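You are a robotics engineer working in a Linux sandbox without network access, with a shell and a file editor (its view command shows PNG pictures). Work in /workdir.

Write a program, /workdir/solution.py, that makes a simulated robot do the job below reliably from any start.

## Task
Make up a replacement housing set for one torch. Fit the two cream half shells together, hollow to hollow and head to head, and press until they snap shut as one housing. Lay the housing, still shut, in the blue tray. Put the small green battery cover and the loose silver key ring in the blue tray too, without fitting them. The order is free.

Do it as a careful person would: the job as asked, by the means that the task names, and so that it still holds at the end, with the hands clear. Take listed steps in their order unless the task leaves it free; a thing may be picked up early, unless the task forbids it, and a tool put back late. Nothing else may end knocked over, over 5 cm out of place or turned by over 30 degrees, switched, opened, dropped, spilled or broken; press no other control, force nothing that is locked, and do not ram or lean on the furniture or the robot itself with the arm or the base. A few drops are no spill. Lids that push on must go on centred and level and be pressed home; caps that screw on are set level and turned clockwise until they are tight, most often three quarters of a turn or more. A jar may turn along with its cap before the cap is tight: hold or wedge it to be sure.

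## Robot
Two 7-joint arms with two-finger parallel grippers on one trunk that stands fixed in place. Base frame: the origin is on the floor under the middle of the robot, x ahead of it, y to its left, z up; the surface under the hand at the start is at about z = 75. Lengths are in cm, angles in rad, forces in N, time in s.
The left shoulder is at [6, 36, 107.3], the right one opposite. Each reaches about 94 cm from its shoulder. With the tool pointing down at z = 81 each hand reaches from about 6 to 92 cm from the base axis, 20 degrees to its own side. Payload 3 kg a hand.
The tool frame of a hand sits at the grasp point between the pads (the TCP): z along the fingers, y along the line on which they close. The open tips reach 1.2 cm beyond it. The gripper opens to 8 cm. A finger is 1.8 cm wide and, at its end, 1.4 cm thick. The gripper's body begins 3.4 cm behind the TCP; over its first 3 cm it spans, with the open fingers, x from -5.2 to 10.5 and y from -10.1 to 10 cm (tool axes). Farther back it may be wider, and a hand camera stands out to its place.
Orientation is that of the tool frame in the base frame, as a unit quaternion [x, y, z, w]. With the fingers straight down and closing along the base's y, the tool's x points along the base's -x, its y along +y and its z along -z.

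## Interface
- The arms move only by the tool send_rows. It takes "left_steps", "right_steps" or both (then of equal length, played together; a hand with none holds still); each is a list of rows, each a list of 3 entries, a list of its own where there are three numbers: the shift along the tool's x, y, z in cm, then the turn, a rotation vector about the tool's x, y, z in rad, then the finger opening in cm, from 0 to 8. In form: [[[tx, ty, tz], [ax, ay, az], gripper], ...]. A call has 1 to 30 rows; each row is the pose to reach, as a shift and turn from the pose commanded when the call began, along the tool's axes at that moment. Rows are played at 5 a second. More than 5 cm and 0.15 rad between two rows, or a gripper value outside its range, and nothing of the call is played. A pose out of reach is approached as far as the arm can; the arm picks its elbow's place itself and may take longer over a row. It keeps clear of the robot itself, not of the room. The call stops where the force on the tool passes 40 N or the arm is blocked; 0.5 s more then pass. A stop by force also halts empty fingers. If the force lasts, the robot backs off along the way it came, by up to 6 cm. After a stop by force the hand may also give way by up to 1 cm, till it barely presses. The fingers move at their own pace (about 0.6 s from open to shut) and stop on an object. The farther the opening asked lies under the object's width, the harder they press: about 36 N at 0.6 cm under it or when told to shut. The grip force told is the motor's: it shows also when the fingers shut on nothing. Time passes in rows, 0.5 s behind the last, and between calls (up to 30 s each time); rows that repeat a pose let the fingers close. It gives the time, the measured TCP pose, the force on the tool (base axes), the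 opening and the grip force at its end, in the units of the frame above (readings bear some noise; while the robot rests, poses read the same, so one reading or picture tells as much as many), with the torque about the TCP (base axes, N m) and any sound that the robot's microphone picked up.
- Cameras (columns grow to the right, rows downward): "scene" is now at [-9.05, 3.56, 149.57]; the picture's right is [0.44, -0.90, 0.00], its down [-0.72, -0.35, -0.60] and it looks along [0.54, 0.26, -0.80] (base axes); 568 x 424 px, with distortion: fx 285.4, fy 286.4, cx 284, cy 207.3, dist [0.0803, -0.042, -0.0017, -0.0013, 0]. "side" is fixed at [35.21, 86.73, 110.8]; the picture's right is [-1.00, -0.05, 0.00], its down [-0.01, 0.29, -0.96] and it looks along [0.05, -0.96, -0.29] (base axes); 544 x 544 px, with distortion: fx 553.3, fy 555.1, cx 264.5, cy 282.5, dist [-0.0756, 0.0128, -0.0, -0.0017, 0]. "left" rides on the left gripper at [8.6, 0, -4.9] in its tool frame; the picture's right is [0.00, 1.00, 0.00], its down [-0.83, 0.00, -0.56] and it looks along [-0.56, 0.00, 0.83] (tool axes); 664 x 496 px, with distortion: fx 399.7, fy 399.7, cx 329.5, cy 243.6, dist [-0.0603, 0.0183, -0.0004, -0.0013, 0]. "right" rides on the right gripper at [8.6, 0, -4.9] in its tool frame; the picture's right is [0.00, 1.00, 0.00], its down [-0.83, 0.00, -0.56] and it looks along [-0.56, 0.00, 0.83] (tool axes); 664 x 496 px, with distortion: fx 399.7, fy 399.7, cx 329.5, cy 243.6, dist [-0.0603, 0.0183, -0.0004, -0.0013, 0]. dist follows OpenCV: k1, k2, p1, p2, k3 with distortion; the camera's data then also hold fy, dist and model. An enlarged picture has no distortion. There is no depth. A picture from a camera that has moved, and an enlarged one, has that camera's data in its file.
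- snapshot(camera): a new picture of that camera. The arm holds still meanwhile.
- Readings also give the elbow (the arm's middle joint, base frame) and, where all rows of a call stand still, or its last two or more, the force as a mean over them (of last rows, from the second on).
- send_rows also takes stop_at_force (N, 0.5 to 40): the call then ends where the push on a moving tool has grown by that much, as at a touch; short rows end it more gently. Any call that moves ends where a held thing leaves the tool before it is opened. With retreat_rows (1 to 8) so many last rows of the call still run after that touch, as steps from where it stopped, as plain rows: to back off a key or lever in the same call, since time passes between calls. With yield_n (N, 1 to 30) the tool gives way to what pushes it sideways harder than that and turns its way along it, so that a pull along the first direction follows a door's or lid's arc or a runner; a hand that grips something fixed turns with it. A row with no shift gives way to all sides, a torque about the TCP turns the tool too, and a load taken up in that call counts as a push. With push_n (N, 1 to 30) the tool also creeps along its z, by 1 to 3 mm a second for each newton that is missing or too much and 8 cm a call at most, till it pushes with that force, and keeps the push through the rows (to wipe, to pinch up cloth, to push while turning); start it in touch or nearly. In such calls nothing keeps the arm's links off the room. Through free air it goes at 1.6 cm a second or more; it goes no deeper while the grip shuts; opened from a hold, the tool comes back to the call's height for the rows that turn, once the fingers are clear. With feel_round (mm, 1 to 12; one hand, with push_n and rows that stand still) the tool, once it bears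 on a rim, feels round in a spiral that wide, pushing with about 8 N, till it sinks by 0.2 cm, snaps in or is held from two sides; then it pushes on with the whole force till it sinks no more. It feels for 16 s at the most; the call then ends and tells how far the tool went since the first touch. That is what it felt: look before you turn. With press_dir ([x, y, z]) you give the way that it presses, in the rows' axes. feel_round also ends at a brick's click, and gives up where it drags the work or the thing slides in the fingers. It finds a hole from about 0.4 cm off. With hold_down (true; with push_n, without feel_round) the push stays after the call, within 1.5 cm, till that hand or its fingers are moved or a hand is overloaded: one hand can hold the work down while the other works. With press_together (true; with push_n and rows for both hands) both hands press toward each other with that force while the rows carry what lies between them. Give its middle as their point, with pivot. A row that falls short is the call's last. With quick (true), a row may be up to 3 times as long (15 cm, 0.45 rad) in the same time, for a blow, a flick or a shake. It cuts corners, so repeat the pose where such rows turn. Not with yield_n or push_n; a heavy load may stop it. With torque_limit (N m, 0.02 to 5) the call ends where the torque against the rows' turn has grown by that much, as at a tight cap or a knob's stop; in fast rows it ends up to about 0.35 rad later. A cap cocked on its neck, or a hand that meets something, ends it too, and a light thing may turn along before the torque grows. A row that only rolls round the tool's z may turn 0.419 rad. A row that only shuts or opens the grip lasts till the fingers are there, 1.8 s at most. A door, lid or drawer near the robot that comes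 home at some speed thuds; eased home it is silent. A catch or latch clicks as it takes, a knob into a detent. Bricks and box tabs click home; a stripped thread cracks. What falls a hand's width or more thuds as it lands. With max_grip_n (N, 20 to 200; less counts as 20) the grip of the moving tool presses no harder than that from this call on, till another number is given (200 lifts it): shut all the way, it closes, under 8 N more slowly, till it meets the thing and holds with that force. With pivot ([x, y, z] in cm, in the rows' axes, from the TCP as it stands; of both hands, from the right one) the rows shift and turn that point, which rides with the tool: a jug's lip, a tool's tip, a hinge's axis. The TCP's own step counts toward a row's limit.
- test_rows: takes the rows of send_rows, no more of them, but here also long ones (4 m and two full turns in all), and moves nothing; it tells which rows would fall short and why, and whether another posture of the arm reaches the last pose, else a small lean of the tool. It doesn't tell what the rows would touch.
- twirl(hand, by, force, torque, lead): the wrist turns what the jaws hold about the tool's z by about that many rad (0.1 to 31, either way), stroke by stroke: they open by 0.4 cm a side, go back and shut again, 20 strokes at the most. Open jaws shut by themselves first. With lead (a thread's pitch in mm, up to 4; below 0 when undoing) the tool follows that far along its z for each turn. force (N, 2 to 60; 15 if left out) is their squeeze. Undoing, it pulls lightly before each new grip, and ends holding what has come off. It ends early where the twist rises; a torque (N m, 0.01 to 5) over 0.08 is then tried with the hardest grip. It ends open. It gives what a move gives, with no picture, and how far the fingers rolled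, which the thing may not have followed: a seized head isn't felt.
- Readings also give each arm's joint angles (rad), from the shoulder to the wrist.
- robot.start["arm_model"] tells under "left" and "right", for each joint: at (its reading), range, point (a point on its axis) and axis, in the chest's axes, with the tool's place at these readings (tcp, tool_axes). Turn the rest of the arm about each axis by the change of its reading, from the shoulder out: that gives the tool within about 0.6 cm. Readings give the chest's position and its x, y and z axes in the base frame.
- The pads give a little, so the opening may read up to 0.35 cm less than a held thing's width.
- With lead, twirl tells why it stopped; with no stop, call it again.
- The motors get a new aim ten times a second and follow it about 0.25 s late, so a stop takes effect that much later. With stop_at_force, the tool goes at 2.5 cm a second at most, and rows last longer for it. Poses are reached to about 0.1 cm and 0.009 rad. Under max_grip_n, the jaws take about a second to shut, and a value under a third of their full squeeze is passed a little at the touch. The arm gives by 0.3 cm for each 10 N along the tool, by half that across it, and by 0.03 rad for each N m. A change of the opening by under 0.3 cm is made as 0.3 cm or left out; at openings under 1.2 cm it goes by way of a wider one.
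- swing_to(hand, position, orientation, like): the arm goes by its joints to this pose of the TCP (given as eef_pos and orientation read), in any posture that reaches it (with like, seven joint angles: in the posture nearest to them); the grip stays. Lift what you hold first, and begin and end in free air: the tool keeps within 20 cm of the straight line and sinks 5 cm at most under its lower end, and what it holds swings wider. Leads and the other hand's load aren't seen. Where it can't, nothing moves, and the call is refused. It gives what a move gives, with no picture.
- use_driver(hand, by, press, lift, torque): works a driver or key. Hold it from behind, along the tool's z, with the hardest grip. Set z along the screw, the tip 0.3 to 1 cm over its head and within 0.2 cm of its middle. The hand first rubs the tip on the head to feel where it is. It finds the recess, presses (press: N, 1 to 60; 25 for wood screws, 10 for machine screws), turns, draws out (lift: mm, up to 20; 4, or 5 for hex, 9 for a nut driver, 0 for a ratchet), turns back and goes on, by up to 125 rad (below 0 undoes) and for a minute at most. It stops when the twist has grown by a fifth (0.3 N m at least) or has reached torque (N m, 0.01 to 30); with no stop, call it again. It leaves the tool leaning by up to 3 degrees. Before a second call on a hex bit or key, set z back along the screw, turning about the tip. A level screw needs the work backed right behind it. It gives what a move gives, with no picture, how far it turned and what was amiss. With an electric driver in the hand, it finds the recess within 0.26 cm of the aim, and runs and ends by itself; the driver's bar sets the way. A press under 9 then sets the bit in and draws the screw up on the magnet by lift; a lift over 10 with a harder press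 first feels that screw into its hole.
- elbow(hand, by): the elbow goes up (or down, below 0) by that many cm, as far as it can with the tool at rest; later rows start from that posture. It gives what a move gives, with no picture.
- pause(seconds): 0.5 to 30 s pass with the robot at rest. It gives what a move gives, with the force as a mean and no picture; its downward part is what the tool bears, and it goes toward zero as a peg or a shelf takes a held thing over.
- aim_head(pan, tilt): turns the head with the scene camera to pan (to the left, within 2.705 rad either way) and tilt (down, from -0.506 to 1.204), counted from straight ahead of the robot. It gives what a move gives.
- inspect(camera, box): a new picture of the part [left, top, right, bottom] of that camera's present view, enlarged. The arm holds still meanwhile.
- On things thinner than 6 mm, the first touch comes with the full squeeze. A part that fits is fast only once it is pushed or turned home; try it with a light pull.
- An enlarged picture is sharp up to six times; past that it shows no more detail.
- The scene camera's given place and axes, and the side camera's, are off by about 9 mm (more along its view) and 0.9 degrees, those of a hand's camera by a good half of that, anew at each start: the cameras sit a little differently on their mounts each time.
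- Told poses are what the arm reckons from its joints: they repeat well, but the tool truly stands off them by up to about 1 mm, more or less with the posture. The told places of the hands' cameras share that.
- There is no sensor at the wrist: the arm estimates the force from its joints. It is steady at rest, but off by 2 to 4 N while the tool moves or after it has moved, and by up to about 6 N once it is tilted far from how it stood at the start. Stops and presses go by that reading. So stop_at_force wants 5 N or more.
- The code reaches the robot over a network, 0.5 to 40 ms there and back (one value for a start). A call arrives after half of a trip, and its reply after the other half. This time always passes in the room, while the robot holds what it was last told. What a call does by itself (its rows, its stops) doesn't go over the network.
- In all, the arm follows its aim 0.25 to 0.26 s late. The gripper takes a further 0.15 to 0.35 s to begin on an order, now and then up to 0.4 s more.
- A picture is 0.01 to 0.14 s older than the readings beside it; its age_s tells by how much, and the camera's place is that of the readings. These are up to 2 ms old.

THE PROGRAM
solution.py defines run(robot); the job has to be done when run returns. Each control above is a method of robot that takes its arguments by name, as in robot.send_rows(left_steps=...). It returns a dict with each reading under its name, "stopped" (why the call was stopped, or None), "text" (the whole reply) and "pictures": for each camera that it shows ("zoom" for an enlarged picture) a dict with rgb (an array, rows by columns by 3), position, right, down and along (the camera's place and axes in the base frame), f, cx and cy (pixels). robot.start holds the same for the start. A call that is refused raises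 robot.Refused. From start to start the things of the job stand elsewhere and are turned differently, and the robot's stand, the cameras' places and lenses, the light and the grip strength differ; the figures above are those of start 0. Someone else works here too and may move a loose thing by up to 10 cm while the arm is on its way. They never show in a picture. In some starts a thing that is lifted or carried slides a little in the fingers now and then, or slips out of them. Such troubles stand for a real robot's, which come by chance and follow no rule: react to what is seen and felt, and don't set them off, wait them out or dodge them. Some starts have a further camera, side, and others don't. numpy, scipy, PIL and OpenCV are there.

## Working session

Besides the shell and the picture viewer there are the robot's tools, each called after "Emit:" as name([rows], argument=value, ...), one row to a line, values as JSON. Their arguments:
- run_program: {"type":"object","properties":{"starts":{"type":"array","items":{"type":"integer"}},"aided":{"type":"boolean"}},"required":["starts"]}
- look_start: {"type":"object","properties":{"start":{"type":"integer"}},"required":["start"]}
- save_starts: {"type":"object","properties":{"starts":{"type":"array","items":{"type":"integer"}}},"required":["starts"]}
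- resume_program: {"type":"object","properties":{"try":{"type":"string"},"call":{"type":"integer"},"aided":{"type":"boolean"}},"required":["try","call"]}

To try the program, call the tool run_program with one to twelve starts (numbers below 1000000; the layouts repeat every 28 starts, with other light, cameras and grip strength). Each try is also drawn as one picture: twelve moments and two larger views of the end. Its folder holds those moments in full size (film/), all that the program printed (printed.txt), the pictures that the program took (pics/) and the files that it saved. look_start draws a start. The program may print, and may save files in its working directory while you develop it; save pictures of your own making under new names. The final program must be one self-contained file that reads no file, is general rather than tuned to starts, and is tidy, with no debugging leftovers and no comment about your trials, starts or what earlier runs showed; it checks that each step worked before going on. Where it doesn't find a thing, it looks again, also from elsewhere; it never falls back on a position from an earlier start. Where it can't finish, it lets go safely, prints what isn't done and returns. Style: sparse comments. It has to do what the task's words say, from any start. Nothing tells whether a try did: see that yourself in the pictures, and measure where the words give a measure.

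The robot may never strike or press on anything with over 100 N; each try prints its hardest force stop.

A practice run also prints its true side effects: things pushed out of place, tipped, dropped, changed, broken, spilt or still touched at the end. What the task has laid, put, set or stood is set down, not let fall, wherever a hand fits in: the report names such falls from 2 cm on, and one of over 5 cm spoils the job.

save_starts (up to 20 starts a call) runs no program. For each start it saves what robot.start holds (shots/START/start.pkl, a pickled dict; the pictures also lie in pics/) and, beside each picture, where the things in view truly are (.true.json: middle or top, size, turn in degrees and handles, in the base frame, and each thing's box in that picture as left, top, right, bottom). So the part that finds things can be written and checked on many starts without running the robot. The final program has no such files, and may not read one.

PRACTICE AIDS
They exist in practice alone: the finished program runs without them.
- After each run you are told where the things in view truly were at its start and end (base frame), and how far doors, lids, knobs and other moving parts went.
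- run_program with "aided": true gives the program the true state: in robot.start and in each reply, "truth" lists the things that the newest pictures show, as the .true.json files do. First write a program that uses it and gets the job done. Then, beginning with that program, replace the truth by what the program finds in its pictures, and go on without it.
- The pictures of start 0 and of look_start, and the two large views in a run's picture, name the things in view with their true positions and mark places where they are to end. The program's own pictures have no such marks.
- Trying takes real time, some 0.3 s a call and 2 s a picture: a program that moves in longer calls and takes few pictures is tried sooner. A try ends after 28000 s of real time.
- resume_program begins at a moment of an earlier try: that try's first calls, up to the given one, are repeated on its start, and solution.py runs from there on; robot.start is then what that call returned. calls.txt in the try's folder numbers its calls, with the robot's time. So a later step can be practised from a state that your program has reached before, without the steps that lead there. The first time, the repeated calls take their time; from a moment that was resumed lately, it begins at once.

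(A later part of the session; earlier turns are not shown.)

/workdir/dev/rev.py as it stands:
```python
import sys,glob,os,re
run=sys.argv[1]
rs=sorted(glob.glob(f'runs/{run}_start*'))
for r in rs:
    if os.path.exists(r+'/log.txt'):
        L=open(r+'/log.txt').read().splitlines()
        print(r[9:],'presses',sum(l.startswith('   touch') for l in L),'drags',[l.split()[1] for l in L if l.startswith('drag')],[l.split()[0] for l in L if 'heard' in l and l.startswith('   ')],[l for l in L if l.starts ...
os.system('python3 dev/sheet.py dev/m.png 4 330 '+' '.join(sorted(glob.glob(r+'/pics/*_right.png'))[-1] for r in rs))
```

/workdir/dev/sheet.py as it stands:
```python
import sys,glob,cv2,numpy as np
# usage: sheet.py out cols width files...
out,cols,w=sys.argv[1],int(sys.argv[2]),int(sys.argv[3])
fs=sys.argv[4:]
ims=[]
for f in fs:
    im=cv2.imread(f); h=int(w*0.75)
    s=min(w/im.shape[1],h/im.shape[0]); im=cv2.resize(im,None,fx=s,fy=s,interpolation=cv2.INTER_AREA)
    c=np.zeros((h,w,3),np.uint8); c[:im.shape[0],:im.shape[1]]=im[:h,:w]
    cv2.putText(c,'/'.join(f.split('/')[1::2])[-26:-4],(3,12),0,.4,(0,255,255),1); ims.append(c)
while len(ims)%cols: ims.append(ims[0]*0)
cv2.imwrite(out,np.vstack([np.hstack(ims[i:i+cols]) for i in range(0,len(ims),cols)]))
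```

Emit:
run_program(starts=[272,273,274,275,276,277,278,279,280,281,282,283])

```text
start 272: the program ran to its end; ended at 230 s after 129 calls; force stops 0; side effects: none; picture: runs/073_start272/film.png
truly, at the start (base frame, cm): lower shell middle [45.7, -7.2, 75.7], turned 122.0 degrees; blue parts tray top [46.6, 22.0, 75.3], turned -131.0 degrees; battery cover middle [63.5, 3.7, 75.2], turned 108.0 degrees; blue parts tray middle [46.6, 22.0, 77.0], turned -131.0 degrees; key ring middle [62.3, -0.5, 75.1], turned 166.0 degrees; press lever middle [73.9, 31.2, 100.2], turned to -0.0 degrees (shut 0.0, open 100.0); press ram middle [79.0, 27.0, 91.0], slid to -0.0 (shut 0.0, open 5.2); screw jar middle [66.0, 46.0, 78.0], turned 90.0 degrees; torch button middle [73.0, 41.3, 76.4], slid to -0.0 (shut 0.0, open 0.1); torch middle [74.0, 42.0, 76.2], turned 159.0 degrees; steel parts dish middle [50.0, 52.0, 76.7], turned 90.0 degrees; mating upper half middle [57.8, 2.0, 75.7], turned 90.0 degrees; tester power slider middle [90.3, 44.9, 81.7], slid to 0.0 (shut 0.0, open 1.0); light module middle [78.4, -16.1, 75.7], turned -131.0 degrees; light tester middle [96.0, 42.0, 78.1], turned 90.0 degrees; light module middle [78.1, -21.9, 75.5], turned -96.0 degrees
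truly, at the end (base frame, cm): lower shell middle [49.7, 22.9, 76.1], turned 139.0 degrees; blue parts tray top [46.6, 22.0, 75.3], turned -131.0 degrees; battery cover middle [44.1, 27.0, 75.6], turned 138.0 degrees; blue parts tray middle [46.6, 22.0, 77.0], turned -131.0 degrees; key ring middle [46.4, 17.7, 75.5], turned 107.0 degrees; mating upper half middle [49.4, 22.5, 77.2], turned 139.0 degrees; press lever middle [73.9, 31.2, 100.2], turned to -0.0 degrees (shut 0.0, open 100.0); press ram middle [79.0, 27.0, 91.0], slid to -0.0 (shut 0.0, open 5.2); steel parts dish middle [50.0, 52.0, 76.7], turned 90.0 degrees; screw jar middle [66.0, 46.0, 78.0], turned 90.0 degrees; torch button middle [73.0, 41.3, 76.4], slid to -0.0 (shut 0.0, open 0.1); torch middle [74.0, 42.0, 76.2], turned 159.0 degrees; pliers middle [49.9, 63.8, 75.8], turned -180.0 degrees
truly, parts that move: press lever turns from 0 (shut) to 100 (open) degrees: -0 at the start, -0 to -0 on the way, -0 at the end; press ram slides from 0 (shut) to 52 (open) mm: -0 at the start, -0 to -0 on the way, -0 at the end; torch button slides from 0 (shut) to 1 (open) mm: -0 at the start, -0 to -0 on the way, -0 at the end; tester power slider slides from 0 (shut) to 10 (open) mm: 0 at the start, 0 to 0 on the way, 0 at the end; tuck box lid turns from 0 (shut) to 150 (open) degrees: -0 at the start, -0 to -0 on the way, -0 at the end; module switch slides from 0 (shut) to 0 (open) mm: -0 at the start, -0 to -0 on the way, -0 at the end

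start 273: the program ran to its end; ended at 176 s after 103 calls; force stops 0; side effects: none; picture: runs/073_start273/film.png
truly, at the start (base frame, cm): lower shell middle [45.7, -32.7, 75.7], turned 57.0 degrees; blue parts tray top [52.6, 8.9, 75.3], turned 94.0 degrees; battery cover middle [61.3, -9.0, 75.2], turned -59.0 degrees; blue parts tray middle [52.6, 8.9, 77.0], turned 94.0 degrees; key ring middle [64.4, -23.1, 75.1], turned 141.0 degrees; press lever middle [68.9, 21.2, 100.2], turned to -0.0 degrees (shut 0.0, open 100.0); press ram middle [74.0, 17.0, 91.0], slid to -0.0 (shut 0.0, open 5.2); mating upper half middle [52.8, -8.0, 75.7], turned 90.0 degrees; torch button middle [68.0, 31.3, 76.4], slid to -0.0 (shut 0.0, open 0.1); light module middle [73.1, -31.9, 75.5], turned -96.0 degrees; light module middle [73.4, -26.1, 75.7], turned -131.0 degrees; torch middle [69.0, 32.0, 76.2], turned 159.0 degrees; screw jar middle [61.0, 36.0, 78.0], turned 90.0 degrees; light module middle [76.6, -27.7, 75.7], turned -106.0 degrees; light module middle [77.3, -30.5, 75.7], turned 59.0 degrees; light module middle [77.0, -35.9, 75.5], turned -80.0 degrees
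truly, at the end (base frame, cm): lower shell middle [54.7, 6.8, 76.1], turned 4.0 degrees; blue parts tray top [52.6, 9.0, 75.3], turned 94.0 degrees; battery cover middle [48.6, 11.1, 75.6], turned -87.0 degrees; blue parts tray middle [52.6, 9.0, 77.0], turned 94.0 degrees; key ring middle [46.9, 6.6, 75.5], turned -120.0 degrees; mating upper half middle [54.6, 7.2, 77.2], turned 4.0 degrees; press lever middle [68.9, 21.2, 100.2], turned to -0.0 degrees (shut 0.0, open 100.0); press ram middle [74.0, 17.0, 91.0], slid to -0.0 (shut 0.0, open 5.2); torch button middle [68.0, 31.3, 76.4], slid to -0.0 (shut 0.0, open 0.1); screw jar middle [61.0, 36.0, 78.0], turned 90.0 degrees; torch middle [69.0, 32.0, 76.2], turned 159.0 degrees; steel parts dish middle [45.0, 42.0, 76.7], turned 90.0 degrees; pliers middle [44.9, 53.8, 75.8], turned -180.0 degrees; tester power slider middle [85.3, 34.9, 81.7], slid to 0.0 (shut 0.0, open 1.0); light tester middle [91.0, 32.0, 78.1], turned 90.0 degrees; light module middle [73.4, -26.1, 75.7], turned -131.0 degrees
truly, parts that move: press lever turns from 0 (shut) to 100 (open) degrees: -0 at the start, -0 to -0 on the way, -0 at the end; press ram slides from 0 (shut) to 52 (open) mm: -0 at the start, -0 to -0 on the way, -0 at the end; torch button slides from 0 (shut) to 1 (open) mm: -0 at the start, -0 to -0 on the way, -0 at the end; tester power slider slides from 0 (shut) to 10 (open) mm: 0 at the start, 0 to 0 on the way, 0 at the end; module switch slides from 0 (shut) to 0 (open) mm: -0 at the start, -0 to -0 on the way, -0 at the end

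start 274: the program ran to its end; ended at 272 s after 162 calls; force stops 0; side effects: none; picture: runs/073_start274/film.png
truly, at the start (base frame, cm): lower shell middle [40.5, 3.0, 75.7], turned -179.0 degrees; blue parts tray top [48.9, 28.1, 75.3], turned -129.0 degrees; battery cover middle [61.0, -10.5, 75.2], turned -91.0 degrees; blue parts tray middle [48.9, 28.1, 77.0], turned -129.0 degrees; key ring middle [58.4, -22.2, 75.1], turned 166.0 degrees; press lever middle [68.9, 31.2, 100.2], turned to -0.0 degrees (shut 0.0, open 100.0); press ram middle [74.0, 27.0, 91.0], slid to -0.0 (shut 0.0, open 5.2); light module middle [73.1, -21.9, 75.5], turned -96.0 degrees; light module middle [73.4, -16.1, 75.7], turned -131.0 degrees; light module middle [77.3, -20.5, 75.7], turned 59.0 degrees; light module middle [76.6, -17.7, 75.7], turned -106.0 degrees; light module middle [77.0, -25.9, 75.5], turned -80.0 degrees; torch middle [72.8, -40.2, 76.2], turned 64.0 degrees; mating upper half middle [52.8, 2.0, 75.7], turned 90.0 degrees; light module middle [81.5, -22.5, 75.7], turned -95.0 degrees; light module middle [81.3, -18.7, 75.7], turned -144.0 degrees
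truly, at the end (base frame, cm): lower shell middle [48.1, 24.4, 76.1], turned 142.0 degrees; blue parts tray top [48.8, 28.2, 75.3], turned -129.0 degrees; battery cover middle [44.8, 31.5, 75.6], turned -40.0 degrees; blue parts tray middle [48.8, 28.2, 77.0], turned -129.0 degrees; key ring middle [50.8, 29.2, 75.5], turned 4.0 degrees; mating upper half middle [47.8, 24.0, 77.2], turned 142.0 degrees; press lever middle [68.9, 31.2, 100.2], turned to -0.0 degrees (shut 0.0, open 100.0); press ram middle [74.0, 27.0, 91.0], slid to -0.0 (shut 0.0, open 5.2); screw jar middle [61.0, 46.0, 78.0], turned 90.0 degrees; torch button middle [68.0, 41.3, 76.4], slid to -0.0 (shut 0.0, open 0.1); steel parts dish middle [45.0, 52.0, 76.7], turned 90.0 degrees; torch middle [69.0, 42.0, 76.2], turned 159.0 degrees; pliers middle [44.9, 63.8, 75.8], turned -180.0 degrees; kitchen scale middle [71.0, 59.0, 75.9], turned 90.0 degrees; light tester middle [91.0, 42.0, 78.1], turned 90.0 degrees
truly, parts that move: press lever turns from 0 (shut) to 100 (open) degrees: -0 at the start, -0 to -0 on the way, -0 at the end; press ram slides from 0 (shut) to 52 (open) mm: -0 at the start, -0 to -0 on the way, -0 at the end; torch button slides from 0 (shut) to 1 (open) mm: -0 at the start, -0 to -0 on the way, -0 at the end; module switch slides from 0 (shut) to 0 (open) mm: -0 at the start, -0 to -0 on the way, -0 at the end
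Trying again: stopped in row 10 (right hand): the held thing left the tool; the commanded pose is now the measured one
Trying again: stopped in row 11 (right hand): the held thing left the tool; the commanded pose is now the measured one
Trying again: stopped in row 16 (right hand): the held thing left the tool; the commanded pose is now the measured one

start 275: the program ran to its end; ended at 250 s after 157 calls; force stops 0; side effects: none; picture: runs/073_start275/film.png
truly, at the start (base frame, cm): lower shell middle [35.3, -3.7, 75.7], turned -126.0 degrees; blue parts tray top [40.0, 19.5, 75.3], turned -16.0 degrees; battery cover middle [52.7, -3.9, 75.2], turned -26.0 degrees; blue parts tray middle [40.0, 19.5, 77.0], turned -16.0 degrees; key ring middle [54.3, -27.3, 75.1], turned 108.0 degrees; press lever middle [63.9, 26.2, 100.2], turned to -0.0 degrees (shut 0.0, open 100.0); press ram middle [69.0, 22.0, 91.0], slid to -0.0 (shut 0.0, open 5.2); mating upper half middle [47.8, -3.0, 75.7], turned 90.0 degrees; light module middle [68.4, -21.1, 75.7], turned -131.0 degrees; light module middle [68.1, -26.9, 75.5], turned -96.0 degrees; screw jar middle [56.0, 41.0, 78.0], turned 90.0 degrees; light module middle [71.6, -22.7, 75.7], turned -106.0 degrees; torch button middle [63.0, 36.3, 76.4], slid to -0.0 (shut 0.0, open 0.1); light module middle [72.3, -25.5, 75.7], turned 59.0 degrees; torch middle [64.0, 37.0, 76.2], turned 159.0 degrees; light module middle [72.0, -30.9, 75.5], turned -80.0 degrees
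truly, at the end (base frame, cm): lower shell middle [43.3, 18.6, 76.1], turned -106.0 degrees; blue parts tray top [40.0, 19.6, 75.3], turned -17.0 degrees; battery cover middle [36.2, 16.7, 75.6], turned -18.0 degrees; blue parts tray middle [40.0, 19.6, 77.0], turned -17.0 degrees; key ring middle [38.2, 23.4, 75.5], turned -159.0 degrees; mating upper half middle [43.8, 18.5, 77.2], turned -106.0 degrees; press lever middle [63.9, 26.2, 100.2], turned to -0.0 degrees (shut 0.0, open 100.0); press ram middle [69.0, 22.0, 91.0], slid to -0.0 (shut 0.0, open 5.2); screw jar middle [56.0, 41.0, 78.0], turned 90.0 degrees; steel parts dish middle [40.0, 47.0, 76.7], turned 90.0 degrees; torch button middle [63.0, 36.3, 76.4], slid to -0.0 (shut 0.0, open 0.1); torch middle [64.0, 37.0, 76.2], turned 159.0 degrees; pliers middle [39.9, 58.8, 75.8], turned -180.0 degrees
truly, parts that move: press lever turns from 0 (shut) to 100 (open) degrees: -0 at the start, -0 to -0 on the way, -0 at the end; press ram slides from 0 (shut) to 52 (open) mm: -0 at the start, -0 to -0 on the way, -0 at the end; torch button slides from 0 (shut) to 1 (open) mm: -0 at the start, -0 to -0 on the way, -0 at the end; tester power slider slides from 0 (shut) to 10 (open) mm: 0 at the start, 0 to 0 on the way, 0 at the end; module switch slides from 0 (shut) to 0 (open) mm: -0 at the start, -0 to -0 on the way, -0 at the end
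Trying again: stopped in row 15 (right hand): the held thing left the tool; the commanded pose is now the measured one
Trying again: stopped in row 5 (right hand): the held thing left the tool; the commanded pose is now the measured one
Trying again: stopped in row 14 (right hand): the held thing left the tool; the commanded pose is now the measured one

start 276: the program ran to its end; ended at 190 s after 103 calls; force stops 0; side effects: none; picture: runs/073_start276/film.png
truly, at the start (base frame, cm): lower shell middle [42.7, -17.5, 75.7], turned 93.0 degrees; blue parts tray top [40.3, 28.1, 75.3], turned 67.0 degrees; battery cover middle [67.6, -19.3, 75.2], turned 32.0 degrees; blue parts tray middle [40.3, 28.1, 77.0], turned 67.0 degrees; key ring middle [61.4, -14.5, 75.1], turned 31.0 degrees; press lever middle [68.9, 26.2, 100.2], turned to -0.0 degrees (shut 0.0, open 100.0); press ram middle [74.0, 22.0, 91.0], slid to -0.0 (shut 0.0, open 5.2); light module middle [73.1, -27.0, 75.5], turned -96.0 degrees; light module middle [73.4, -21.1, 75.7], turned -131.0 degrees; screw jar middle [61.0, 41.0, 78.0], turned 90.0 degrees; torch button middle [68.0, 36.2, 76.4], slid to -0.0 (shut 0.0, open 0.1); light module middle [77.3, -25.5, 75.7], turned 59.0 degrees; light module middle [76.6, -22.7, 75.7], turned -106.0 degrees; light module middle [77.0, -30.9, 75.5], turned -80.0 degrees; torch middle [69.0, 37.0, 76.2], turned 159.0 degrees; light module middle [81.5, -27.5, 75.7], turned -95.0 degrees
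truly, at the end (base frame, cm): lower shell middle [40.9, 24.3, 76.1], turned 157.0 degrees; blue parts tray top [40.3, 28.1, 75.3], turned 67.0 degrees; battery cover middle [45.1, 29.3, 75.6], turned 66.0 degrees; blue parts tray middle [40.3, 28.1, 77.0], turned 67.0 degrees; key ring middle [39.7, 31.7, 75.5], turned 121.0 degrees; mating upper half middle [40.7, 23.8, 77.2], turned 157.0 degrees; steel parts dish middle [45.0, 47.0, 76.7], turned 90.0 degrees; screw jar middle [61.0, 41.0, 78.0], turned 90.0 degrees; press lever middle [68.9, 26.2, 100.2], turned to -0.0 degrees (shut 0.0, open 100.0); torch button middle [68.0, 36.2, 76.4], slid to -0.0 (shut 0.0, open 0.1); torch middle [69.0, 37.0, 76.2], turned 159.0 degrees; press ram middle [74.0, 22.0, 91.0], slid to -0.0 (shut 0.0, open 5.2); pliers middle [44.9, 58.8, 75.8], turned 180.0 degrees; kitchen scale middle [71.0, 54.0, 75.9], turned 90.0 degrees
truly, parts that move: press lever turns from 0 (shut) to 100 (open) degrees: -0 at the start, -0 to -0 on the way, -0 at the end; press ram slides from 0 (shut) to 52 (open) mm: -0 at the start, -0 to -0 on the way, -0 at the end; torch button slides from 0 (shut) to 1 (open) mm: -0 at the start, -0 to -0 on the way, -0 at the end; module switch slides from 0 (shut) to 0 (open) mm: -0 at the start, -0 to -0 on the way, -0 at the end; tester power slider slides from 0 (shut) to 10 (open) mm: 0 at the start, 0 to 0 on the way, 0 at the end

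start 277: the program ran to its end; ended at 179 s after 103 calls; force stops 0; side effects: none; picture: runs/073_start277/film.png
truly, at the start (base frame, cm): lower shell middle [54.0, -12.2, 75.7], turned -17.0 degrees; blue parts tray top [49.6, 20.0, 75.3], turned 44.0 degrees; battery cover middle [58.9, -19.5, 75.2], turned 6.0 degrees; blue parts tray middle [49.6, 20.0, 77.0], turned 44.0 degrees; key ring middle [58.9, -36.1, 75.1], turned -113.0 degrees; press lever middle [68.9, 26.2, 100.2], turned to -0.0 degrees (shut 0.0, open 100.0); press ram middle [74.0, 22.0, 91.0], slid to -0.0 (shut 0.0, open 5.2); mating upper half middle [52.8, -3.0, 75.7], turned 90.0 degrees; light module middle [73.1, -27.0, 75.5], turned -96.0 degrees; light module middle [73.4, -21.1, 75.7], turned -131.0 degrees; screw jar middle [61.0, 41.0, 78.0], turned 90.0 degrees; torch button middle [68.0, 36.2, 76.4], slid to -0.0 (shut 0.0, open 0.1); light module middle [76.6, -22.7, 75.7], turned -106.0 degrees; light module middle [77.3, -25.5, 75.7], turned 59.0 degrees; light module middle [77.0, -30.9, 75.5], turned -80.0 degrees; torch middle [69.0, 37.0, 76.2], turned 159.0 degrees
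truly, at the end (base frame, cm): lower shell middle [48.8, 16.5, 76.1], turned -46.0 degrees; blue parts tray top [49.6, 20.0, 75.3], turned 44.0 degrees; battery cover middle [49.3, 23.8, 75.6], turned 42.0 degrees; blue parts tray middle [49.6, 20.0, 77.0], turned 44.0 degrees; key ring middle [52.5, 20.1, 75.5], turned -82.0 degrees; mating upper half middle [49.1, 16.8, 77.2], turned -46.0 degrees; press lever middle [68.9, 26.2, 100.2], turned to -0.0 degrees (shut 0.0, open 100.0); press ram middle [74.0, 22.0, 91.0], slid to -0.0 (shut 0.0, open 5.2); screw jar middle [61.0, 41.0, 78.0], turned 90.0 degrees; torch button middle [68.0, 36.2, 76.4], slid to -0.0 (shut 0.0, open 0.1); torch middle [69.0, 37.0, 76.2], turned 159.0 degrees; steel parts dish middle [45.0, 47.0, 76.7], turned 90.0 degrees; pliers middle [44.9, 58.8, 75.8], turned 180.0 degrees; tester power slider middle [85.3, 39.9, 81.7], slid to 0.0 (shut 0.0, open 1.0); light tester middle [91.0, 37.0, 78.1], turned 90.0 degrees; kitchen scale middle [71.0, 54.0, 75.9], turned 90.0 degrees
truly, parts that move: press lever turns from 0 (shut) to 100 (open) degrees: -0 at the start, -0 to -0 on the way, -0 at the end; press ram slides from 0 (shut) to 52 (open) mm: -0 at the start, -0 to -0 on the way, -0 at the end; torch button slides from 0 (shut) to 1 (open) mm: -0 at the start, -0 to -0 on the way, -0 at the end; tester power slider slides from 0 (shut) to 10 (open) mm: 0 at the start, 0 to 0 on the way, 0 at the end; module switch slides from 0 (shut) to 0 (open) mm: -0 at the start, -0 to -0 on the way, -0 at the end

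start 278: the program ran to its end; ended at 205 s after 121 calls; force stops 0; side effects: none; picture: runs/073_start278/film.png
truly, at the start (base frame, cm): lower shell middle [37.1, -14.9, 75.7], turned 50.0 degrees; blue parts tray top [40.7, 23.9, 75.3], turned -65.0 degrees; battery cover middle [61.4, -8.0, 75.2], turned 14.0 degrees; blue parts tray middle [40.7, 23.9, 77.0], turned -65.0 degrees; key ring middle [58.7, -21.6, 75.1], turned 88.0 degrees; press lever middle [68.9, 26.2, 100.2], turned to -0.0 degrees (shut 0.0, open 100.0); press ram middle [74.0, 22.0, 91.0], slid to -0.0 (shut 0.0, open 5.2); mating upper half middle [52.8, -3.0, 75.7], turned 90.0 degrees; screw jar middle [61.0, 41.0, 78.0], turned 90.0 degrees; torch button middle [68.0, 36.2, 76.4], slid to -0.0 (shut 0.0, open 0.1); torch middle [69.0, 37.0, 76.2], turned 159.0 degrees; light module middle [73.4, -21.1, 75.7], turned -131.0 degrees; light module middle [73.1, -27.0, 75.5], turned -96.0 degrees; steel parts dish middle [45.0, 47.0, 76.7], turned 90.0 degrees; light module middle [76.6, -22.7, 75.7], turned -106.0 degrees; light module middle [77.3, -25.5, 75.7], turned 59.0 degrees
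truly, at the end (base frame, cm): lower shell middle [43.7, 22.6, 76.1], turned 25.0 degrees; blue parts tray top [40.8, 24.0, 75.3], turned -65.0 degrees; battery cover middle [39.4, 26.7, 75.6], turned 114.0 degrees; blue parts tray middle [40.8, 24.0, 77.0], turned -65.0 degrees; key ring middle [36.4, 21.1, 75.5], turned 79.0 degrees; mating upper half middle [43.5, 23.0, 77.2], turned 25.0 degrees; steel parts dish middle [45.0, 47.0, 76.7], turned 90.0 degrees; screw jar middle [61.0, 41.0, 78.0], turned 90.0 degrees; press lever middle [68.9, 26.2, 100.2], turned to -0.0 degrees (shut 0.0, open 100.0); torch button middle [68.0, 36.2, 76.4], slid to -0.0 (shut 0.0, open 0.1); press ram middle [74.0, 22.0, 91.0], slid to -0.0 (shut 0.0, open 5.2); torch middle [69.0, 37.0, 76.2], turned 159.0 degrees; pliers middle [44.9, 58.8, 75.8], turned 180.0 degrees
truly, parts that move: press lever turns from 0 (shut) to 100 (open) degrees: -0 at the start, -0 to -0 on the way, -0 at the end; press ram slides from 0 (shut) to 52 (open) mm: -0 at the start, -0 to -0 on the way, -0 at the end; torch button slides from 0 (shut) to 1 (open) mm: -0 at the start, -0 to -0 on the way, -0 at the end; module switch slides from 0 (shut) to 0 (open) mm: -0 at the start, -0 to -0 on the way, -0 at the end

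start 279: the program ran to its end; ended at 208 s after 118 calls; force stops 0; side effects: none; picture: runs/073_start279/film.png
truly, at the start (base frame, cm): lower shell middle [34.1, -19.3, 75.7], turned -72.0 degrees; blue parts tray top [51.7, 25.1, 75.3], turned 7.0 degrees; battery cover middle [64.0, -1.9, 75.2], turned 43.0 degrees; blue parts tray middle [51.7, 25.1, 77.0], turned 7.0 degrees; key ring middle [57.9, -28.6, 75.1], turned -125.0 degrees; press lever middle [68.9, 31.2, 100.2], turned to -0.0 degrees (shut 0.0, open 100.0); press ram middle [74.0, 27.0, 91.0], slid to -0.0 (shut 0.0, open 5.2); light module middle [73.1, -21.9, 75.5], turned -96.0 degrees; light module middle [73.4, -16.1, 75.7], turned -131.0 degrees; light module middle [76.6, -17.7, 75.7], turned -106.0 degrees; light module middle [77.3, -20.5, 75.7], turned 59.0 degrees; light module middle [77.0, -25.9, 75.5], turned -80.0 degrees; mating upper half middle [52.8, 2.0, 75.7], turned 90.0 degrees; light module middle [81.3, -18.7, 75.7], turned -144.0 degrees; light module middle [81.5, -22.5, 75.7], turned -95.0 degrees; torch middle [72.8, -40.2, 76.2], turned 64.0 degrees
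truly, at the end (base frame, cm): lower shell middle [48.9, 22.7, 76.1], turned -83.0 degrees; blue parts tray top [51.8, 25.0, 75.3], turned 7.0 degrees; battery cover middle [48.4, 28.6, 75.6], turned 96.0 degrees; blue parts tray middle [51.8, 25.0, 77.0], turned 7.0 degrees; key ring middle [53.5, 26.3, 75.5], turned -128.0 degrees; mating upper half middle [49.3, 22.7, 77.2], turned -83.0 degrees; press lever middle [68.9, 31.2, 100.2], turned to -0.0 degrees (shut 0.0, open 100.0); press ram middle [74.0, 27.0, 91.0], slid to -0.0 (shut 0.0, open 5.2); screw jar middle [61.0, 46.0, 78.0], turned 90.0 degrees; torch button middle [68.0, 41.3, 76.4], slid to -0.0 (shut 0.0, open 0.1); torch middle [69.0, 42.0, 76.2], turned 159.0 degrees; steel parts dish middle [45.0, 52.0, 76.7], turned 90.0 degrees; tester power slider middle [85.3, 44.9, 81.7], slid to 0.0 (shut 0.0, open 1.0); light tester middle [91.0, 42.0, 78.1], turned 90.0 degrees; pliers middle [44.9, 63.8, 75.8], turned -180.0 degrees; kitchen scale middle [71.0, 59.0, 75.9], turned 90.0 degrees
truly, parts that move: press lever turns from 0 (shut) to 100 (open) degrees: -0 at the start, -0 to -0 on the way, -0 at the end; press ram slides from 0 (shut) to 52 (open) mm: -0 at the start, -0 to -0 on the way, -0 at the end; torch button slides from 0 (shut) to 1 (open) mm: -0 at the start, -0 to -0 on the way, -0 at the end; tester power slider slides from 0 (shut) to 10 (open) mm: 0 at the start, 0 to 0 on the way, 0 at the end; module switch slides from 0 (shut) to 0 (open) mm: -0 at the start, -0 to -0 on the way, -0 at the end
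Trying again: the lower is not seen where it lay

start 280: the program ran to its end; ended at 292 s after 198 calls; force stops 0; side effects: none; picture: runs/073_start280/film.png
truly, at the start (base frame, cm): lower shell middle [42.2, -9.7, 75.7], turned 148.0 degrees; blue parts tray top [37.8, 18.3, 75.3], turned -134.0 degrees; battery cover middle [59.9, -0.7, 75.2], turned -172.0 degrees; blue parts tray middle [37.8, 18.3, 77.0], turned -134.0 degrees; key ring middle [55.2, -6.7, 75.1], turned 157.0 degrees; press lever middle [63.9, 31.2, 100.2], turned to -0.0 degrees (shut 0.0, open 100.0); press ram middle [69.0, 27.0, 91.0], slid to -0.0 (shut 0.0, open 5.2); torch button middle [63.0, 41.2, 76.4], slid to -0.0 (shut 0.0, open 0.1); torch middle [64.0, 42.0, 76.2], turned 159.0 degrees; screw jar middle [56.0, 46.0, 78.0], turned 90.0 degrees; light module middle [68.4, -16.1, 75.7], turned -131.0 degrees; light module middle [68.1, -22.0, 75.5], turned -96.0 degrees; mating upper half middle [47.8, 2.0, 75.7], turned 90.0 degrees; light module middle [71.6, -17.7, 75.7], turned -106.0 degrees; light module middle [72.3, -20.5, 75.7], turned 59.0 degrees; tester power slider middle [80.3, 44.9, 81.7], slid to 0.0 (shut 0.0, open 1.0)
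truly, at the end (base frame, cm): lower shell middle [40.8, 19.2, 76.1], turned 136.0 degrees; blue parts tray top [37.8, 18.3, 75.3], turned -134.0 degrees; battery cover middle [34.3, 19.2, 75.6], turned -134.0 degrees; blue parts tray middle [37.8, 18.3, 77.0], turned -134.0 degrees; key ring middle [37.7, 14.1, 75.5], turned 101.0 degrees; mating upper half middle [40.7, 19.1, 77.3], turned 136.0 degrees; press lever middle [63.9, 31.2, 100.2], turned to -0.0 degrees (shut 0.0, open 100.0); press ram middle [69.0, 27.0, 91.0], slid to -0.0 (shut 0.0, open 5.2); steel parts dish middle [40.0, 52.0, 76.7], turned 90.0 degrees; screw jar middle [56.0, 46.0, 78.0], turned 90.0 degrees; torch button middle [63.0, 41.2, 76.4], slid to -0.0 (shut 0.0, open 0.1); torch middle [64.0, 42.0, 76.2], turned 159.0 degrees; pliers middle [39.9, 63.8, 75.8], turned 180.0 degrees
truly, parts that move: press lever turns from 0 (shut) to 100 (open) degrees: -0 at the start, -0 to -0 on the way, -0 at the end; press ram slides from 0 (shut) to 52 (open) mm: -0 at the start, -0 to -0 on the way, -0 at the end; torch button slides from 0 (shut) to 1 (open) mm: -0 at the start, -0 to -0 on the way, -0 at the end; tester power slider slides from 0 (shut) to 10 (open) mm: 0 at the start, 0 to 0 on the way, 0 at the end
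Trying again: stopped in row 6 (right hand): the held thing left the tool; the commanded pose is now the measured one
Trying again: stopped in row 5 (right hand): the held thing left the tool; the commanded pose is now the measured one
Trying again: stopped in row 4 (right hand): the held thing left the tool; the commanded pose is now the measured one
Trying again: stopped in row 5 (right hand): the held thing left the tool; the commanded pose is now the measured one

start 281: the program ran to its end; ended at 246 s after 136 calls; force stops 0; side effects: none; picture: runs/073_start281/film.png
truly, at the start (base frame, cm): lower shell middle [57.3, -21.2, 75.7], turned 10.0 degrees; blue parts tray top [44.5, 22.3, 75.3], turned 171.0 degrees; battery cover middle [72.6, -0.9, 75.2], turned -176.0 degrees; blue parts tray middle [44.5, 22.3, 77.0], turned 171.0 degrees; key ring middle [62.9, 2.2, 75.1], turned 80.0 degrees; press lever middle [73.9, 31.2, 100.2], turned to -0.0 degrees (shut 0.0, open 100.0); press ram middle [79.0, 27.0, 91.0], slid to -0.0 (shut 0.0, open 5.2); screw jar middle [66.0, 46.0, 78.0], turned 90.0 degrees; mating upper half middle [57.8, 2.0, 75.7], turned 90.0 degrees; torch middle [74.0, 42.0, 76.2], turned 159.0 degrees; light module middle [78.1, -22.0, 75.5], turned -96.0 degrees; light module middle [78.4, -16.1, 75.7], turned -131.0 degrees; steel parts dish middle [50.0, 52.0, 76.7], turned 90.0 degrees; light module middle [82.3, -20.5, 75.7], turned 59.0 degrees; light module middle [81.6, -17.7, 75.7], turned -106.0 degrees; light module middle [82.0, -25.9, 75.5], turned -80.0 degrees
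truly, at the end (base frame, cm): lower shell middle [47.3, 23.8, 76.1], turned 81.0 degrees; blue parts tray top [44.5, 22.3, 75.3], turned 171.0 degrees; battery cover middle [44.6, 17.2, 75.6], turned 80.0 degrees; blue parts tray middle [44.5, 22.3, 77.0], turned 171.0 degrees; key ring middle [43.1, 26.5, 75.5], turned 44.0 degrees; mating upper half middle [46.8, 23.9, 77.2], turned 81.0 degrees; press lever middle [73.9, 31.2, 100.2], turned to -0.0 degrees (shut 0.0, open 100.0); steel parts dish middle [50.0, 52.0, 76.7], turned 90.0 degrees; screw jar middle [66.0, 46.0, 78.0], turned 90.0 degrees; press ram middle [79.0, 27.0, 91.0], slid to -0.0 (shut 0.0, open 5.2); torch middle [74.0, 42.0, 76.2], turned 159.0 degrees; pliers middle [49.9, 63.8, 75.8], turned 180.0 degrees
truly, parts that move: press lever turns from 0 (shut) to 100 (open) degrees: -0 at the start, -0 to -0 on the way, -0 at the end; press ram slides from 0 (shut) to 52 (open) mm: -0 at the start, -0 to -0 on the way, -0 at the end; torch button slides from 0 (shut) to 1 (open) mm: -0 at the start, -0 to -0 on the way, -0 at the end; tuck box lid turns from 0 (shut) to 150 (open) degrees: -0 at the start, -0 to -0 on the way, -0 at the end; module switch slides from 0 (shut) to 0 (open) mm: -0 at the start, -0 to -0 on the way, -0 at the end

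start 282: the program ran to its end; ended at 175 s after 100 calls; force stops 0; side effects: none; picture: runs/073_start282/film.png
truly, at the start (base frame, cm): lower shell middle [34.5, 1.9, 75.7], turned -36.0 degrees; blue parts tray top [35.9, 26.6, 75.3], turned 40.0 degrees; battery cover middle [61.6, -22.3, 75.2], turned -140.0 degrees; blue parts tray middle [35.9, 26.6, 77.0], turned 40.0 degrees; key ring middle [60.6, -28.3, 75.1], turned -29.0 degrees; press lever middle [63.9, 26.2, 100.2], turned to -0.0 degrees (shut 0.0, open 100.0); press ram middle [69.0, 22.0, 91.0], slid to -0.0 (shut 0.0, open 5.2); light module middle [68.1, -26.9, 75.5], turned -96.0 degrees; light module middle [68.4, -21.1, 75.7], turned -131.0 degrees; light module middle [72.3, -25.5, 75.7], turned 59.0 degrees; light module middle [72.0, -30.9, 75.5], turned -80.0 degrees; light module middle [71.6, -22.7, 75.7], turned -106.0 degrees; screw jar middle [56.0, 41.0, 78.0], turned 90.0 degrees; light module middle [76.5, -27.5, 75.7], turned -95.0 degrees; light module middle [76.3, -23.7, 75.7], turned -144.0 degrees; torch button middle [63.0, 36.3, 76.4], slid to -0.0 (shut 0.0, open 0.1)
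truly, at the end (base frame, cm): lower shell middle [39.9, 27.2, 76.1], turned -49.0 degrees; blue parts tray top [36.0, 26.6, 75.3], turned 40.0 degrees; battery cover middle [34.0, 31.8, 75.6], turned -50.0 degrees; blue parts tray middle [36.0, 26.6, 77.0], turned 40.0 degrees; key ring middle [34.8, 21.2, 75.5], turned -109.0 degrees; mating upper half middle [40.2, 27.5, 77.2], turned -49.0 degrees; steel parts dish middle [40.0, 47.0, 76.7], turned 90.0 degrees; screw jar middle [56.0, 41.0, 78.0], turned 90.0 degrees; press lever middle [63.9, 26.2, 100.2], turned to -0.0 degrees (shut 0.0, open 100.0); torch button middle [63.0, 36.3, 76.4], slid to -0.0 (shut 0.0, open 0.1); torch middle [64.0, 37.0, 76.2], turned 159.0 degrees; press ram middle [69.0, 22.0, 91.0], slid to -0.0 (shut 0.0, open 5.2); pliers middle [39.9, 58.8, 75.8], turned -180.0 degrees; kitchen scale middle [66.0, 54.0, 75.9], turned 90.0 degrees
truly, parts that move: press lever turns from 0 (shut) to 100 (open) degrees: -0 at the start, -0 to -0 on the way, -0 at the end; press ram slides from 0 (shut) to 52 (open) mm: -0 at the start, -0 to -0 on the way, -0 at the end; torch button slides from 0 (shut) to 1 (open) mm: -0 at the start, -0 to -0 on the way, -0 at the end; tester power slider slides from 0 (shut) to 10 (open) mm: 0 at the start, 0 to 0 on the way, 0 at the end; module switch slides from 0 (shut) to 0 (open) mm: -0 at the start, -0 to -0 on the way, -0 at the end

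start 283: the program ran to its end; ended at 244 s after 139 calls; force stops 0; side effects: none; picture: runs/073_start283/film.png
truly, at the start (base frame, cm): lower shell middle [48.8, -24.6, 75.7], turned 133.0 degrees; blue parts tray top [43.7, 8.8, 75.3], turned -159.0 degrees; battery cover middle [64.1, -7.2, 75.2], turned -121.0 degrees; blue parts tray middle [43.7, 8.8, 77.0], turned -159.0 degrees; key ring middle [69.2, -8.4, 75.1], turned 42.0 degrees; press lever middle [73.9, 26.2, 100.2], turned to -0.0 degrees (shut 0.0, open 100.0); press ram middle [79.0, 22.0, 91.0], slid to -0.0 (shut 0.0, open 5.2); torch button middle [73.0, 36.3, 76.4], slid to -0.0 (shut 0.0, open 0.1); torch middle [74.0, 37.0, 76.2], turned 159.0 degrees; mating upper half middle [57.8, -3.0, 75.7], turned 90.0 degrees; screw jar middle [66.0, 41.0, 78.0], turned 90.0 degrees; tester power slider middle [90.3, 39.9, 81.7], slid to 0.0 (shut 0.0, open 1.0); light tester middle [96.0, 37.0, 78.1], turned 90.0 degrees; red reject tray middle [101.0, 22.0, 76.7], turned 90.0 degrees; steel parts dish middle [50.0, 47.0, 76.7], turned 90.0 degrees; light module middle [78.1, -26.9, 75.5], turned -96.0 degrees
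truly, at the end (base frame, cm): lower shell middle [47.0, 8.0, 76.1], turned 112.0 degrees; blue parts tray top [43.8, 9.5, 75.3], turned -159.0 degrees; battery cover middle [47.0, 15.5, 75.6], turned -47.0 degrees; blue parts tray middle [43.8, 9.5, 77.0], turned -159.0 degrees; key ring middle [43.2, 4.3, 75.7], turned -34.0 degrees; mating upper half middle [46.6, 7.8, 77.2], turned 112.0 degrees; press lever middle [73.9, 26.2, 100.2], turned to -0.0 degrees (shut 0.0, open 100.0); press ram middle [79.0, 22.0, 91.0], slid to -0.0 (shut 0.0, open 5.2); steel parts dish middle [50.0, 47.0, 76.7], turned 90.0 degrees; screw jar middle [66.0, 41.0, 78.0], turned 90.0 degrees; pliers middle [49.9, 58.8, 75.8], turned -180.0 degrees; torch button middle [73.0, 36.3, 76.4], slid to -0.0 (shut 0.0, open 0.1); torch middle [74.0, 37.0, 76.2], turned 159.0 degrees
truly, parts that move: press lever turns from 0 (shut) to 100 (open) degrees: -0 at the start, -0 to -0 on the way, -0 at the end; press ram slides from 0 (shut) to 52 (open) mm: -0 at the start, -0 to -0 on the way, -0 at the end; torch button slides from 0 (shut) to 1 (open) mm: -0 at the start, -0 to -0 on the way, -0 at the end; tester power slider slides from 0 (shut) to 10 (open) mm: 0 at the start, 0 to 0 on the way, 0 at the end; module switch slides from 0 (shut) to 0 (open) mm: -0 at the start, -0 to -0 on the way, -0 at the end
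Trying again: stopped in row 12 (right hand): the held thing left the tool; the commanded pose is now the measured one
Trying again: stopped in row 14 (right hand): the held thing left the tool; the commanded pose is now the measured one
Trying again: stopped in row 16 (right hand): the held thing left the tool; the commanded pose is now the measured one
```

```bash
cd /workdir && grep -h "sag" runs/073*/log.txt | tr '\n' ' '; echo; cat runs/073_start280/log.txt | cut -c1-170; python3 dev/rev.py 073
```

```text
  sag [0.021 0.045]   sag [-0.028 -0.01 ]   sag [0.052 0.057]   sag [-0.025 -0.025]   sag [-0.041  0.009]   sag [-0.082 -0.074]   sag [-0.074 -0.077]   sag [-0.068 -0.074]   sag [0.053 0.088]   sag [-0.01  -0.005]   sag [0.031 0.062]   sag [0.034 0.03 ] 
left [ 23.87  51.89 108.03]
cal [ 0.084  0.552  1.532 -0.008 -0.    -0.005] 75.05 509 [0.995 1.    0.991]
front 25.799999999999958
{'tray': [([37.7, 18.3], 0.83)], 'shell': [([42.0, -9.6], 0.88), ([47.8, 2.0], 0.83)], 'cover': [([59.6, -0.7], 0.96)], 'ring': [([55.1, -6.7], 0.96), ([71.5, -37.5], 0.4
     upper False False 0.44
     lower True True 0.99
fit lower [42.155 -9.589 76.231] [147.7  -2.5  -2.8] 0.99 None
     upper False False 0.97
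fit upper [47.819  2.033 75.03 ] [90.   0.1  0. ] 0.97 None
     upper False False 1.0
fit upper [47.838  2.072 75.033] [90.2  0.   0. ] 1.0 None
     upper False False 0.42
     lower True True 1.0
fit lower [42.151 -9.54  76.228] [147.7  -2.5  -2.7] 1.0 None
pick upper [47.889  2.043 74.989] [90.1 -0.   0. ] 0 1 None
 touch [-0.009  0.046 -0.07 ] [-0.4 -0.3  1.1]
 grip [-0.019  0.066  0.01 ] [-0.7  0.2  0.2] 6.26 36
TROUBLE stopped in row 6 (right hand): the held thing left the tool; the commanded pose is now the measured one 39 [45.82 -3.11 78.69]
     upper False False 0.99
fit upper [46.723 -1.736 75.031] [108.5  -0.    0. ] 0.99 None
     upper False False 0.41
     lower True True 0.99
fit lower [42.168 -9.571 76.23 ] [147.7  -2.5  -2.8] 0.99 None
pick upper [46.812 -1.778 75.   ] [108.4  -0.    0. ] 0 1 None
 touch [ 0.035  0.048 -0.1  ] [-1.6  0.   1.9]
 grip [-0.035  0.028  0.01 ] [-0.9 -0.2  0.8] 6.26 56
TROUBLE stopped in row 5 (right hand): the held thing left the tool; the commanded pose is now the measured one 59 [45.13 -4.98 78.72]
     upper False False 1.0
fit upper [45.294 -3.639 75.032] [130.3  -0.    0. ] 1.0 None
     upper False False 0.99
fit upper [45.28  -3.659 75.029] [130.2   0.    0. ] 0.99 None
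     upper False False 0.54
     lower True False 0.39
     upper True False 0.29
     lower True True 0.99
fit lower [ 43.164 -18.041  76.227] [137.8  -1.6 -22.7] 0.99 None
     upper False False 0.37
     lower True True 0.84
     upper True True 0.4
     lower True True 0.99
fit lower [ 43.132 -18.009  76.241] [138.   -1.6 -22.4] 0.99 None
pick lower [ 43.148 -18.045  76.213] [138.4  -1.5 -21.9] 0 1 None
 grip [-0.003 -0.018  0.5  ] [-0.9  1.8  0.9] 6.26 79
 down -0.1 [-1.5 -0.9  0.3] 6.26
     upper False False 1.0
fit upper [45.263 -3.641 75.03 ] [130.3  -0.    0. ] 1.0 None
     upper False False 0.42
     lower True True 0.99
fit lower [ 42.979 -17.939  76.225] [-179.7   -2.5   -2.7] 0.99 None
pick upper [45.309 -3.658 75.006] [130.2  -0.    0. ] 0 1 None
 touch [ 0.07   0.003 -0.05 ] [-2.3 -0.9  0.7]
 grip [0.06  0.023 0.04 ] [-1.9 -0.9  0.2] 6.26 100
TROUBLE stopped in row 4 (right hand): the held thing left the tool; the commanded pose is now the measured one 103 [44.31 -8.47 78.68]
     upper False False 1.0
fit upper [44.451 -8.027 75.032] [143.4  -0.    0. ] 1.0 None
     upper False False 0.44
     lower True True 0.99
fit lower [ 42.975 -17.967  76.227] [-179.7   -2.5   -2.7] 0.99 None
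pick upper [44.483 -8.056 75.008] [143.3  -0.    0. ] 0 1 None
 touch [-0.028 -0.012 -0.1  ] [-1.3 -0.6  1.4]
 grip [-0.018 -0.002  0.01 ] [-0.8 -0.1 -0.1] 6.26 121
     upper False False 0.25
     lower True True 0.99
lower lower [ 43.002 -17.96   76.218] [-179.5   -2.5   -2.8] 0.99 None
  in hand 6.26 [ 0.033 -0.091 -0.03 ] [-0.3  0.3 -0.1] 1.0
  sag [0.053 0.088]
   touch [ 0.01 -0.06  0.16] [-0.4  0.   1.4] 6.26   the force on the tool changed by as muc
   10 [ 0.02 -0.01  0.12] [-0.3 -1.1 10.1] 6.26  
   13 [0.   0.01 0.12] [ 0.3 -0.8 12.7] 6.21  
   16 [ 0.01 -0.02  0.11] [-0.1  0.  15.7] 6.21  
   19 [ 0.03 -0.04  0.1 ] [-0.7  0.2 18.7] 6.21  
   22 [ 0.   -0.04 -0.01] [ 0.2  0.4 21.1] 6.21 heard: snap 
   eased [-0.12 -0.06 -0.  ] [1.3 0.5 5.2] 6.23 heard: snap 
tray [37.735 18.316 75.037] [ 3. -2. -0.] 9.6 None
 down 0.09 [-0.9 -0.5  0.8] 6.23
pick cover [59.618 -0.718 75.05 ] [-171.8    0.     0. ] 0.0 1 None
 touch [-0.028  0.028 -0.08 ] [0.3 0.7 2.3]
 grip [-0.008  0.028 -0.08 ] [-1.9 -0.4  7.1] 1.13 155
TROUBLE stopped in row 5 (right hand): the held thing left the tool; the commanded pose is now the measured one 157 [59.63 -0.71 80.79]
pick cover [59.294  0.134 75.05 ] [171.3   0.    0. ] 0.0 1 None
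 touch [-0.004  0.106 -0.08 ] [-0.2  1.  -0.5]
 grip [ 0.036  0.036 -0.08 ] [-1.4  1.1  4.7] 1.13 169
tray [37.735 18.316 75.037] [-2.  3. -0.] 16.5 None
 down 0.0 [-0.3  0.6  0.1] 1.13
marks [55.11  -6.639 75.05 ] 0
pick ring [55.09  -6.656 75.05 ] [110.   0.   0.] 0 0 None
 touch [ 0.03  -0.014 -0.08 ] [-0.2  0.   1.4]
 grip [ 0.05   0.046 -0.08 ] [-2.  -0.3  4.4] 2.38 187
tray [37.735 18.316 75.037] [-3. -3.  0.] 14.8 None
 down 0.0 [ 0.5 -0.2 -0.5] 2.38
tray seen [37.775 18.361 75.017] [46.2  0.  -0.1] None
check housing [(array([40.7, 19.5, 76.6]), np.float32(0.8))]
check cover [(array([34.2, 19.3, 75.1]), np.float64(0.77))]
check ring [(array([37.7, 14.2, 75.1]), np.float64(1.0))]
start272 presses 1 drags [] ['16', 'eased'] [ 23.93  51.99 108.05]
start273 presses 1 drags [] ['19', 'eased'] [ 24.18  51.95 108.09]
start274 presses 1 drags [] ['28', 'eased'] [ 23.97  51.97 108.12]
start275 presses 1 drags [] ['25', 'eased'] [ 23.99  51.97 108.06]
start276 presses 1 drags [] ['19', 'eased'] [ 24.02  51.94 108.16]
start277 presses 1 drags [] ['19', 'eased'] [ 23.96  52.   108.06]
start278 presses 1 drags [] ['16', 'eased'] [ 23.97  51.93 108.08]
start279 presses 1 drags [] ['28', 'eased'] [ 23.93  51.99 107.99]
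start280 presses 1 drags [] ['22', 'eased'] [ 23.87  51.89 108.03]
start281 presses 1 drags [] ['22', 'eased'] [ 23.88  52.02 108.1 ]
start282 presses 1 drags [] ['16', 'eased'] [ 23.85  52.02 108.04]
start283 presses 1 drags ['ring'] ['13', 'eased'] [ 24.16  52.02 108.24]
```

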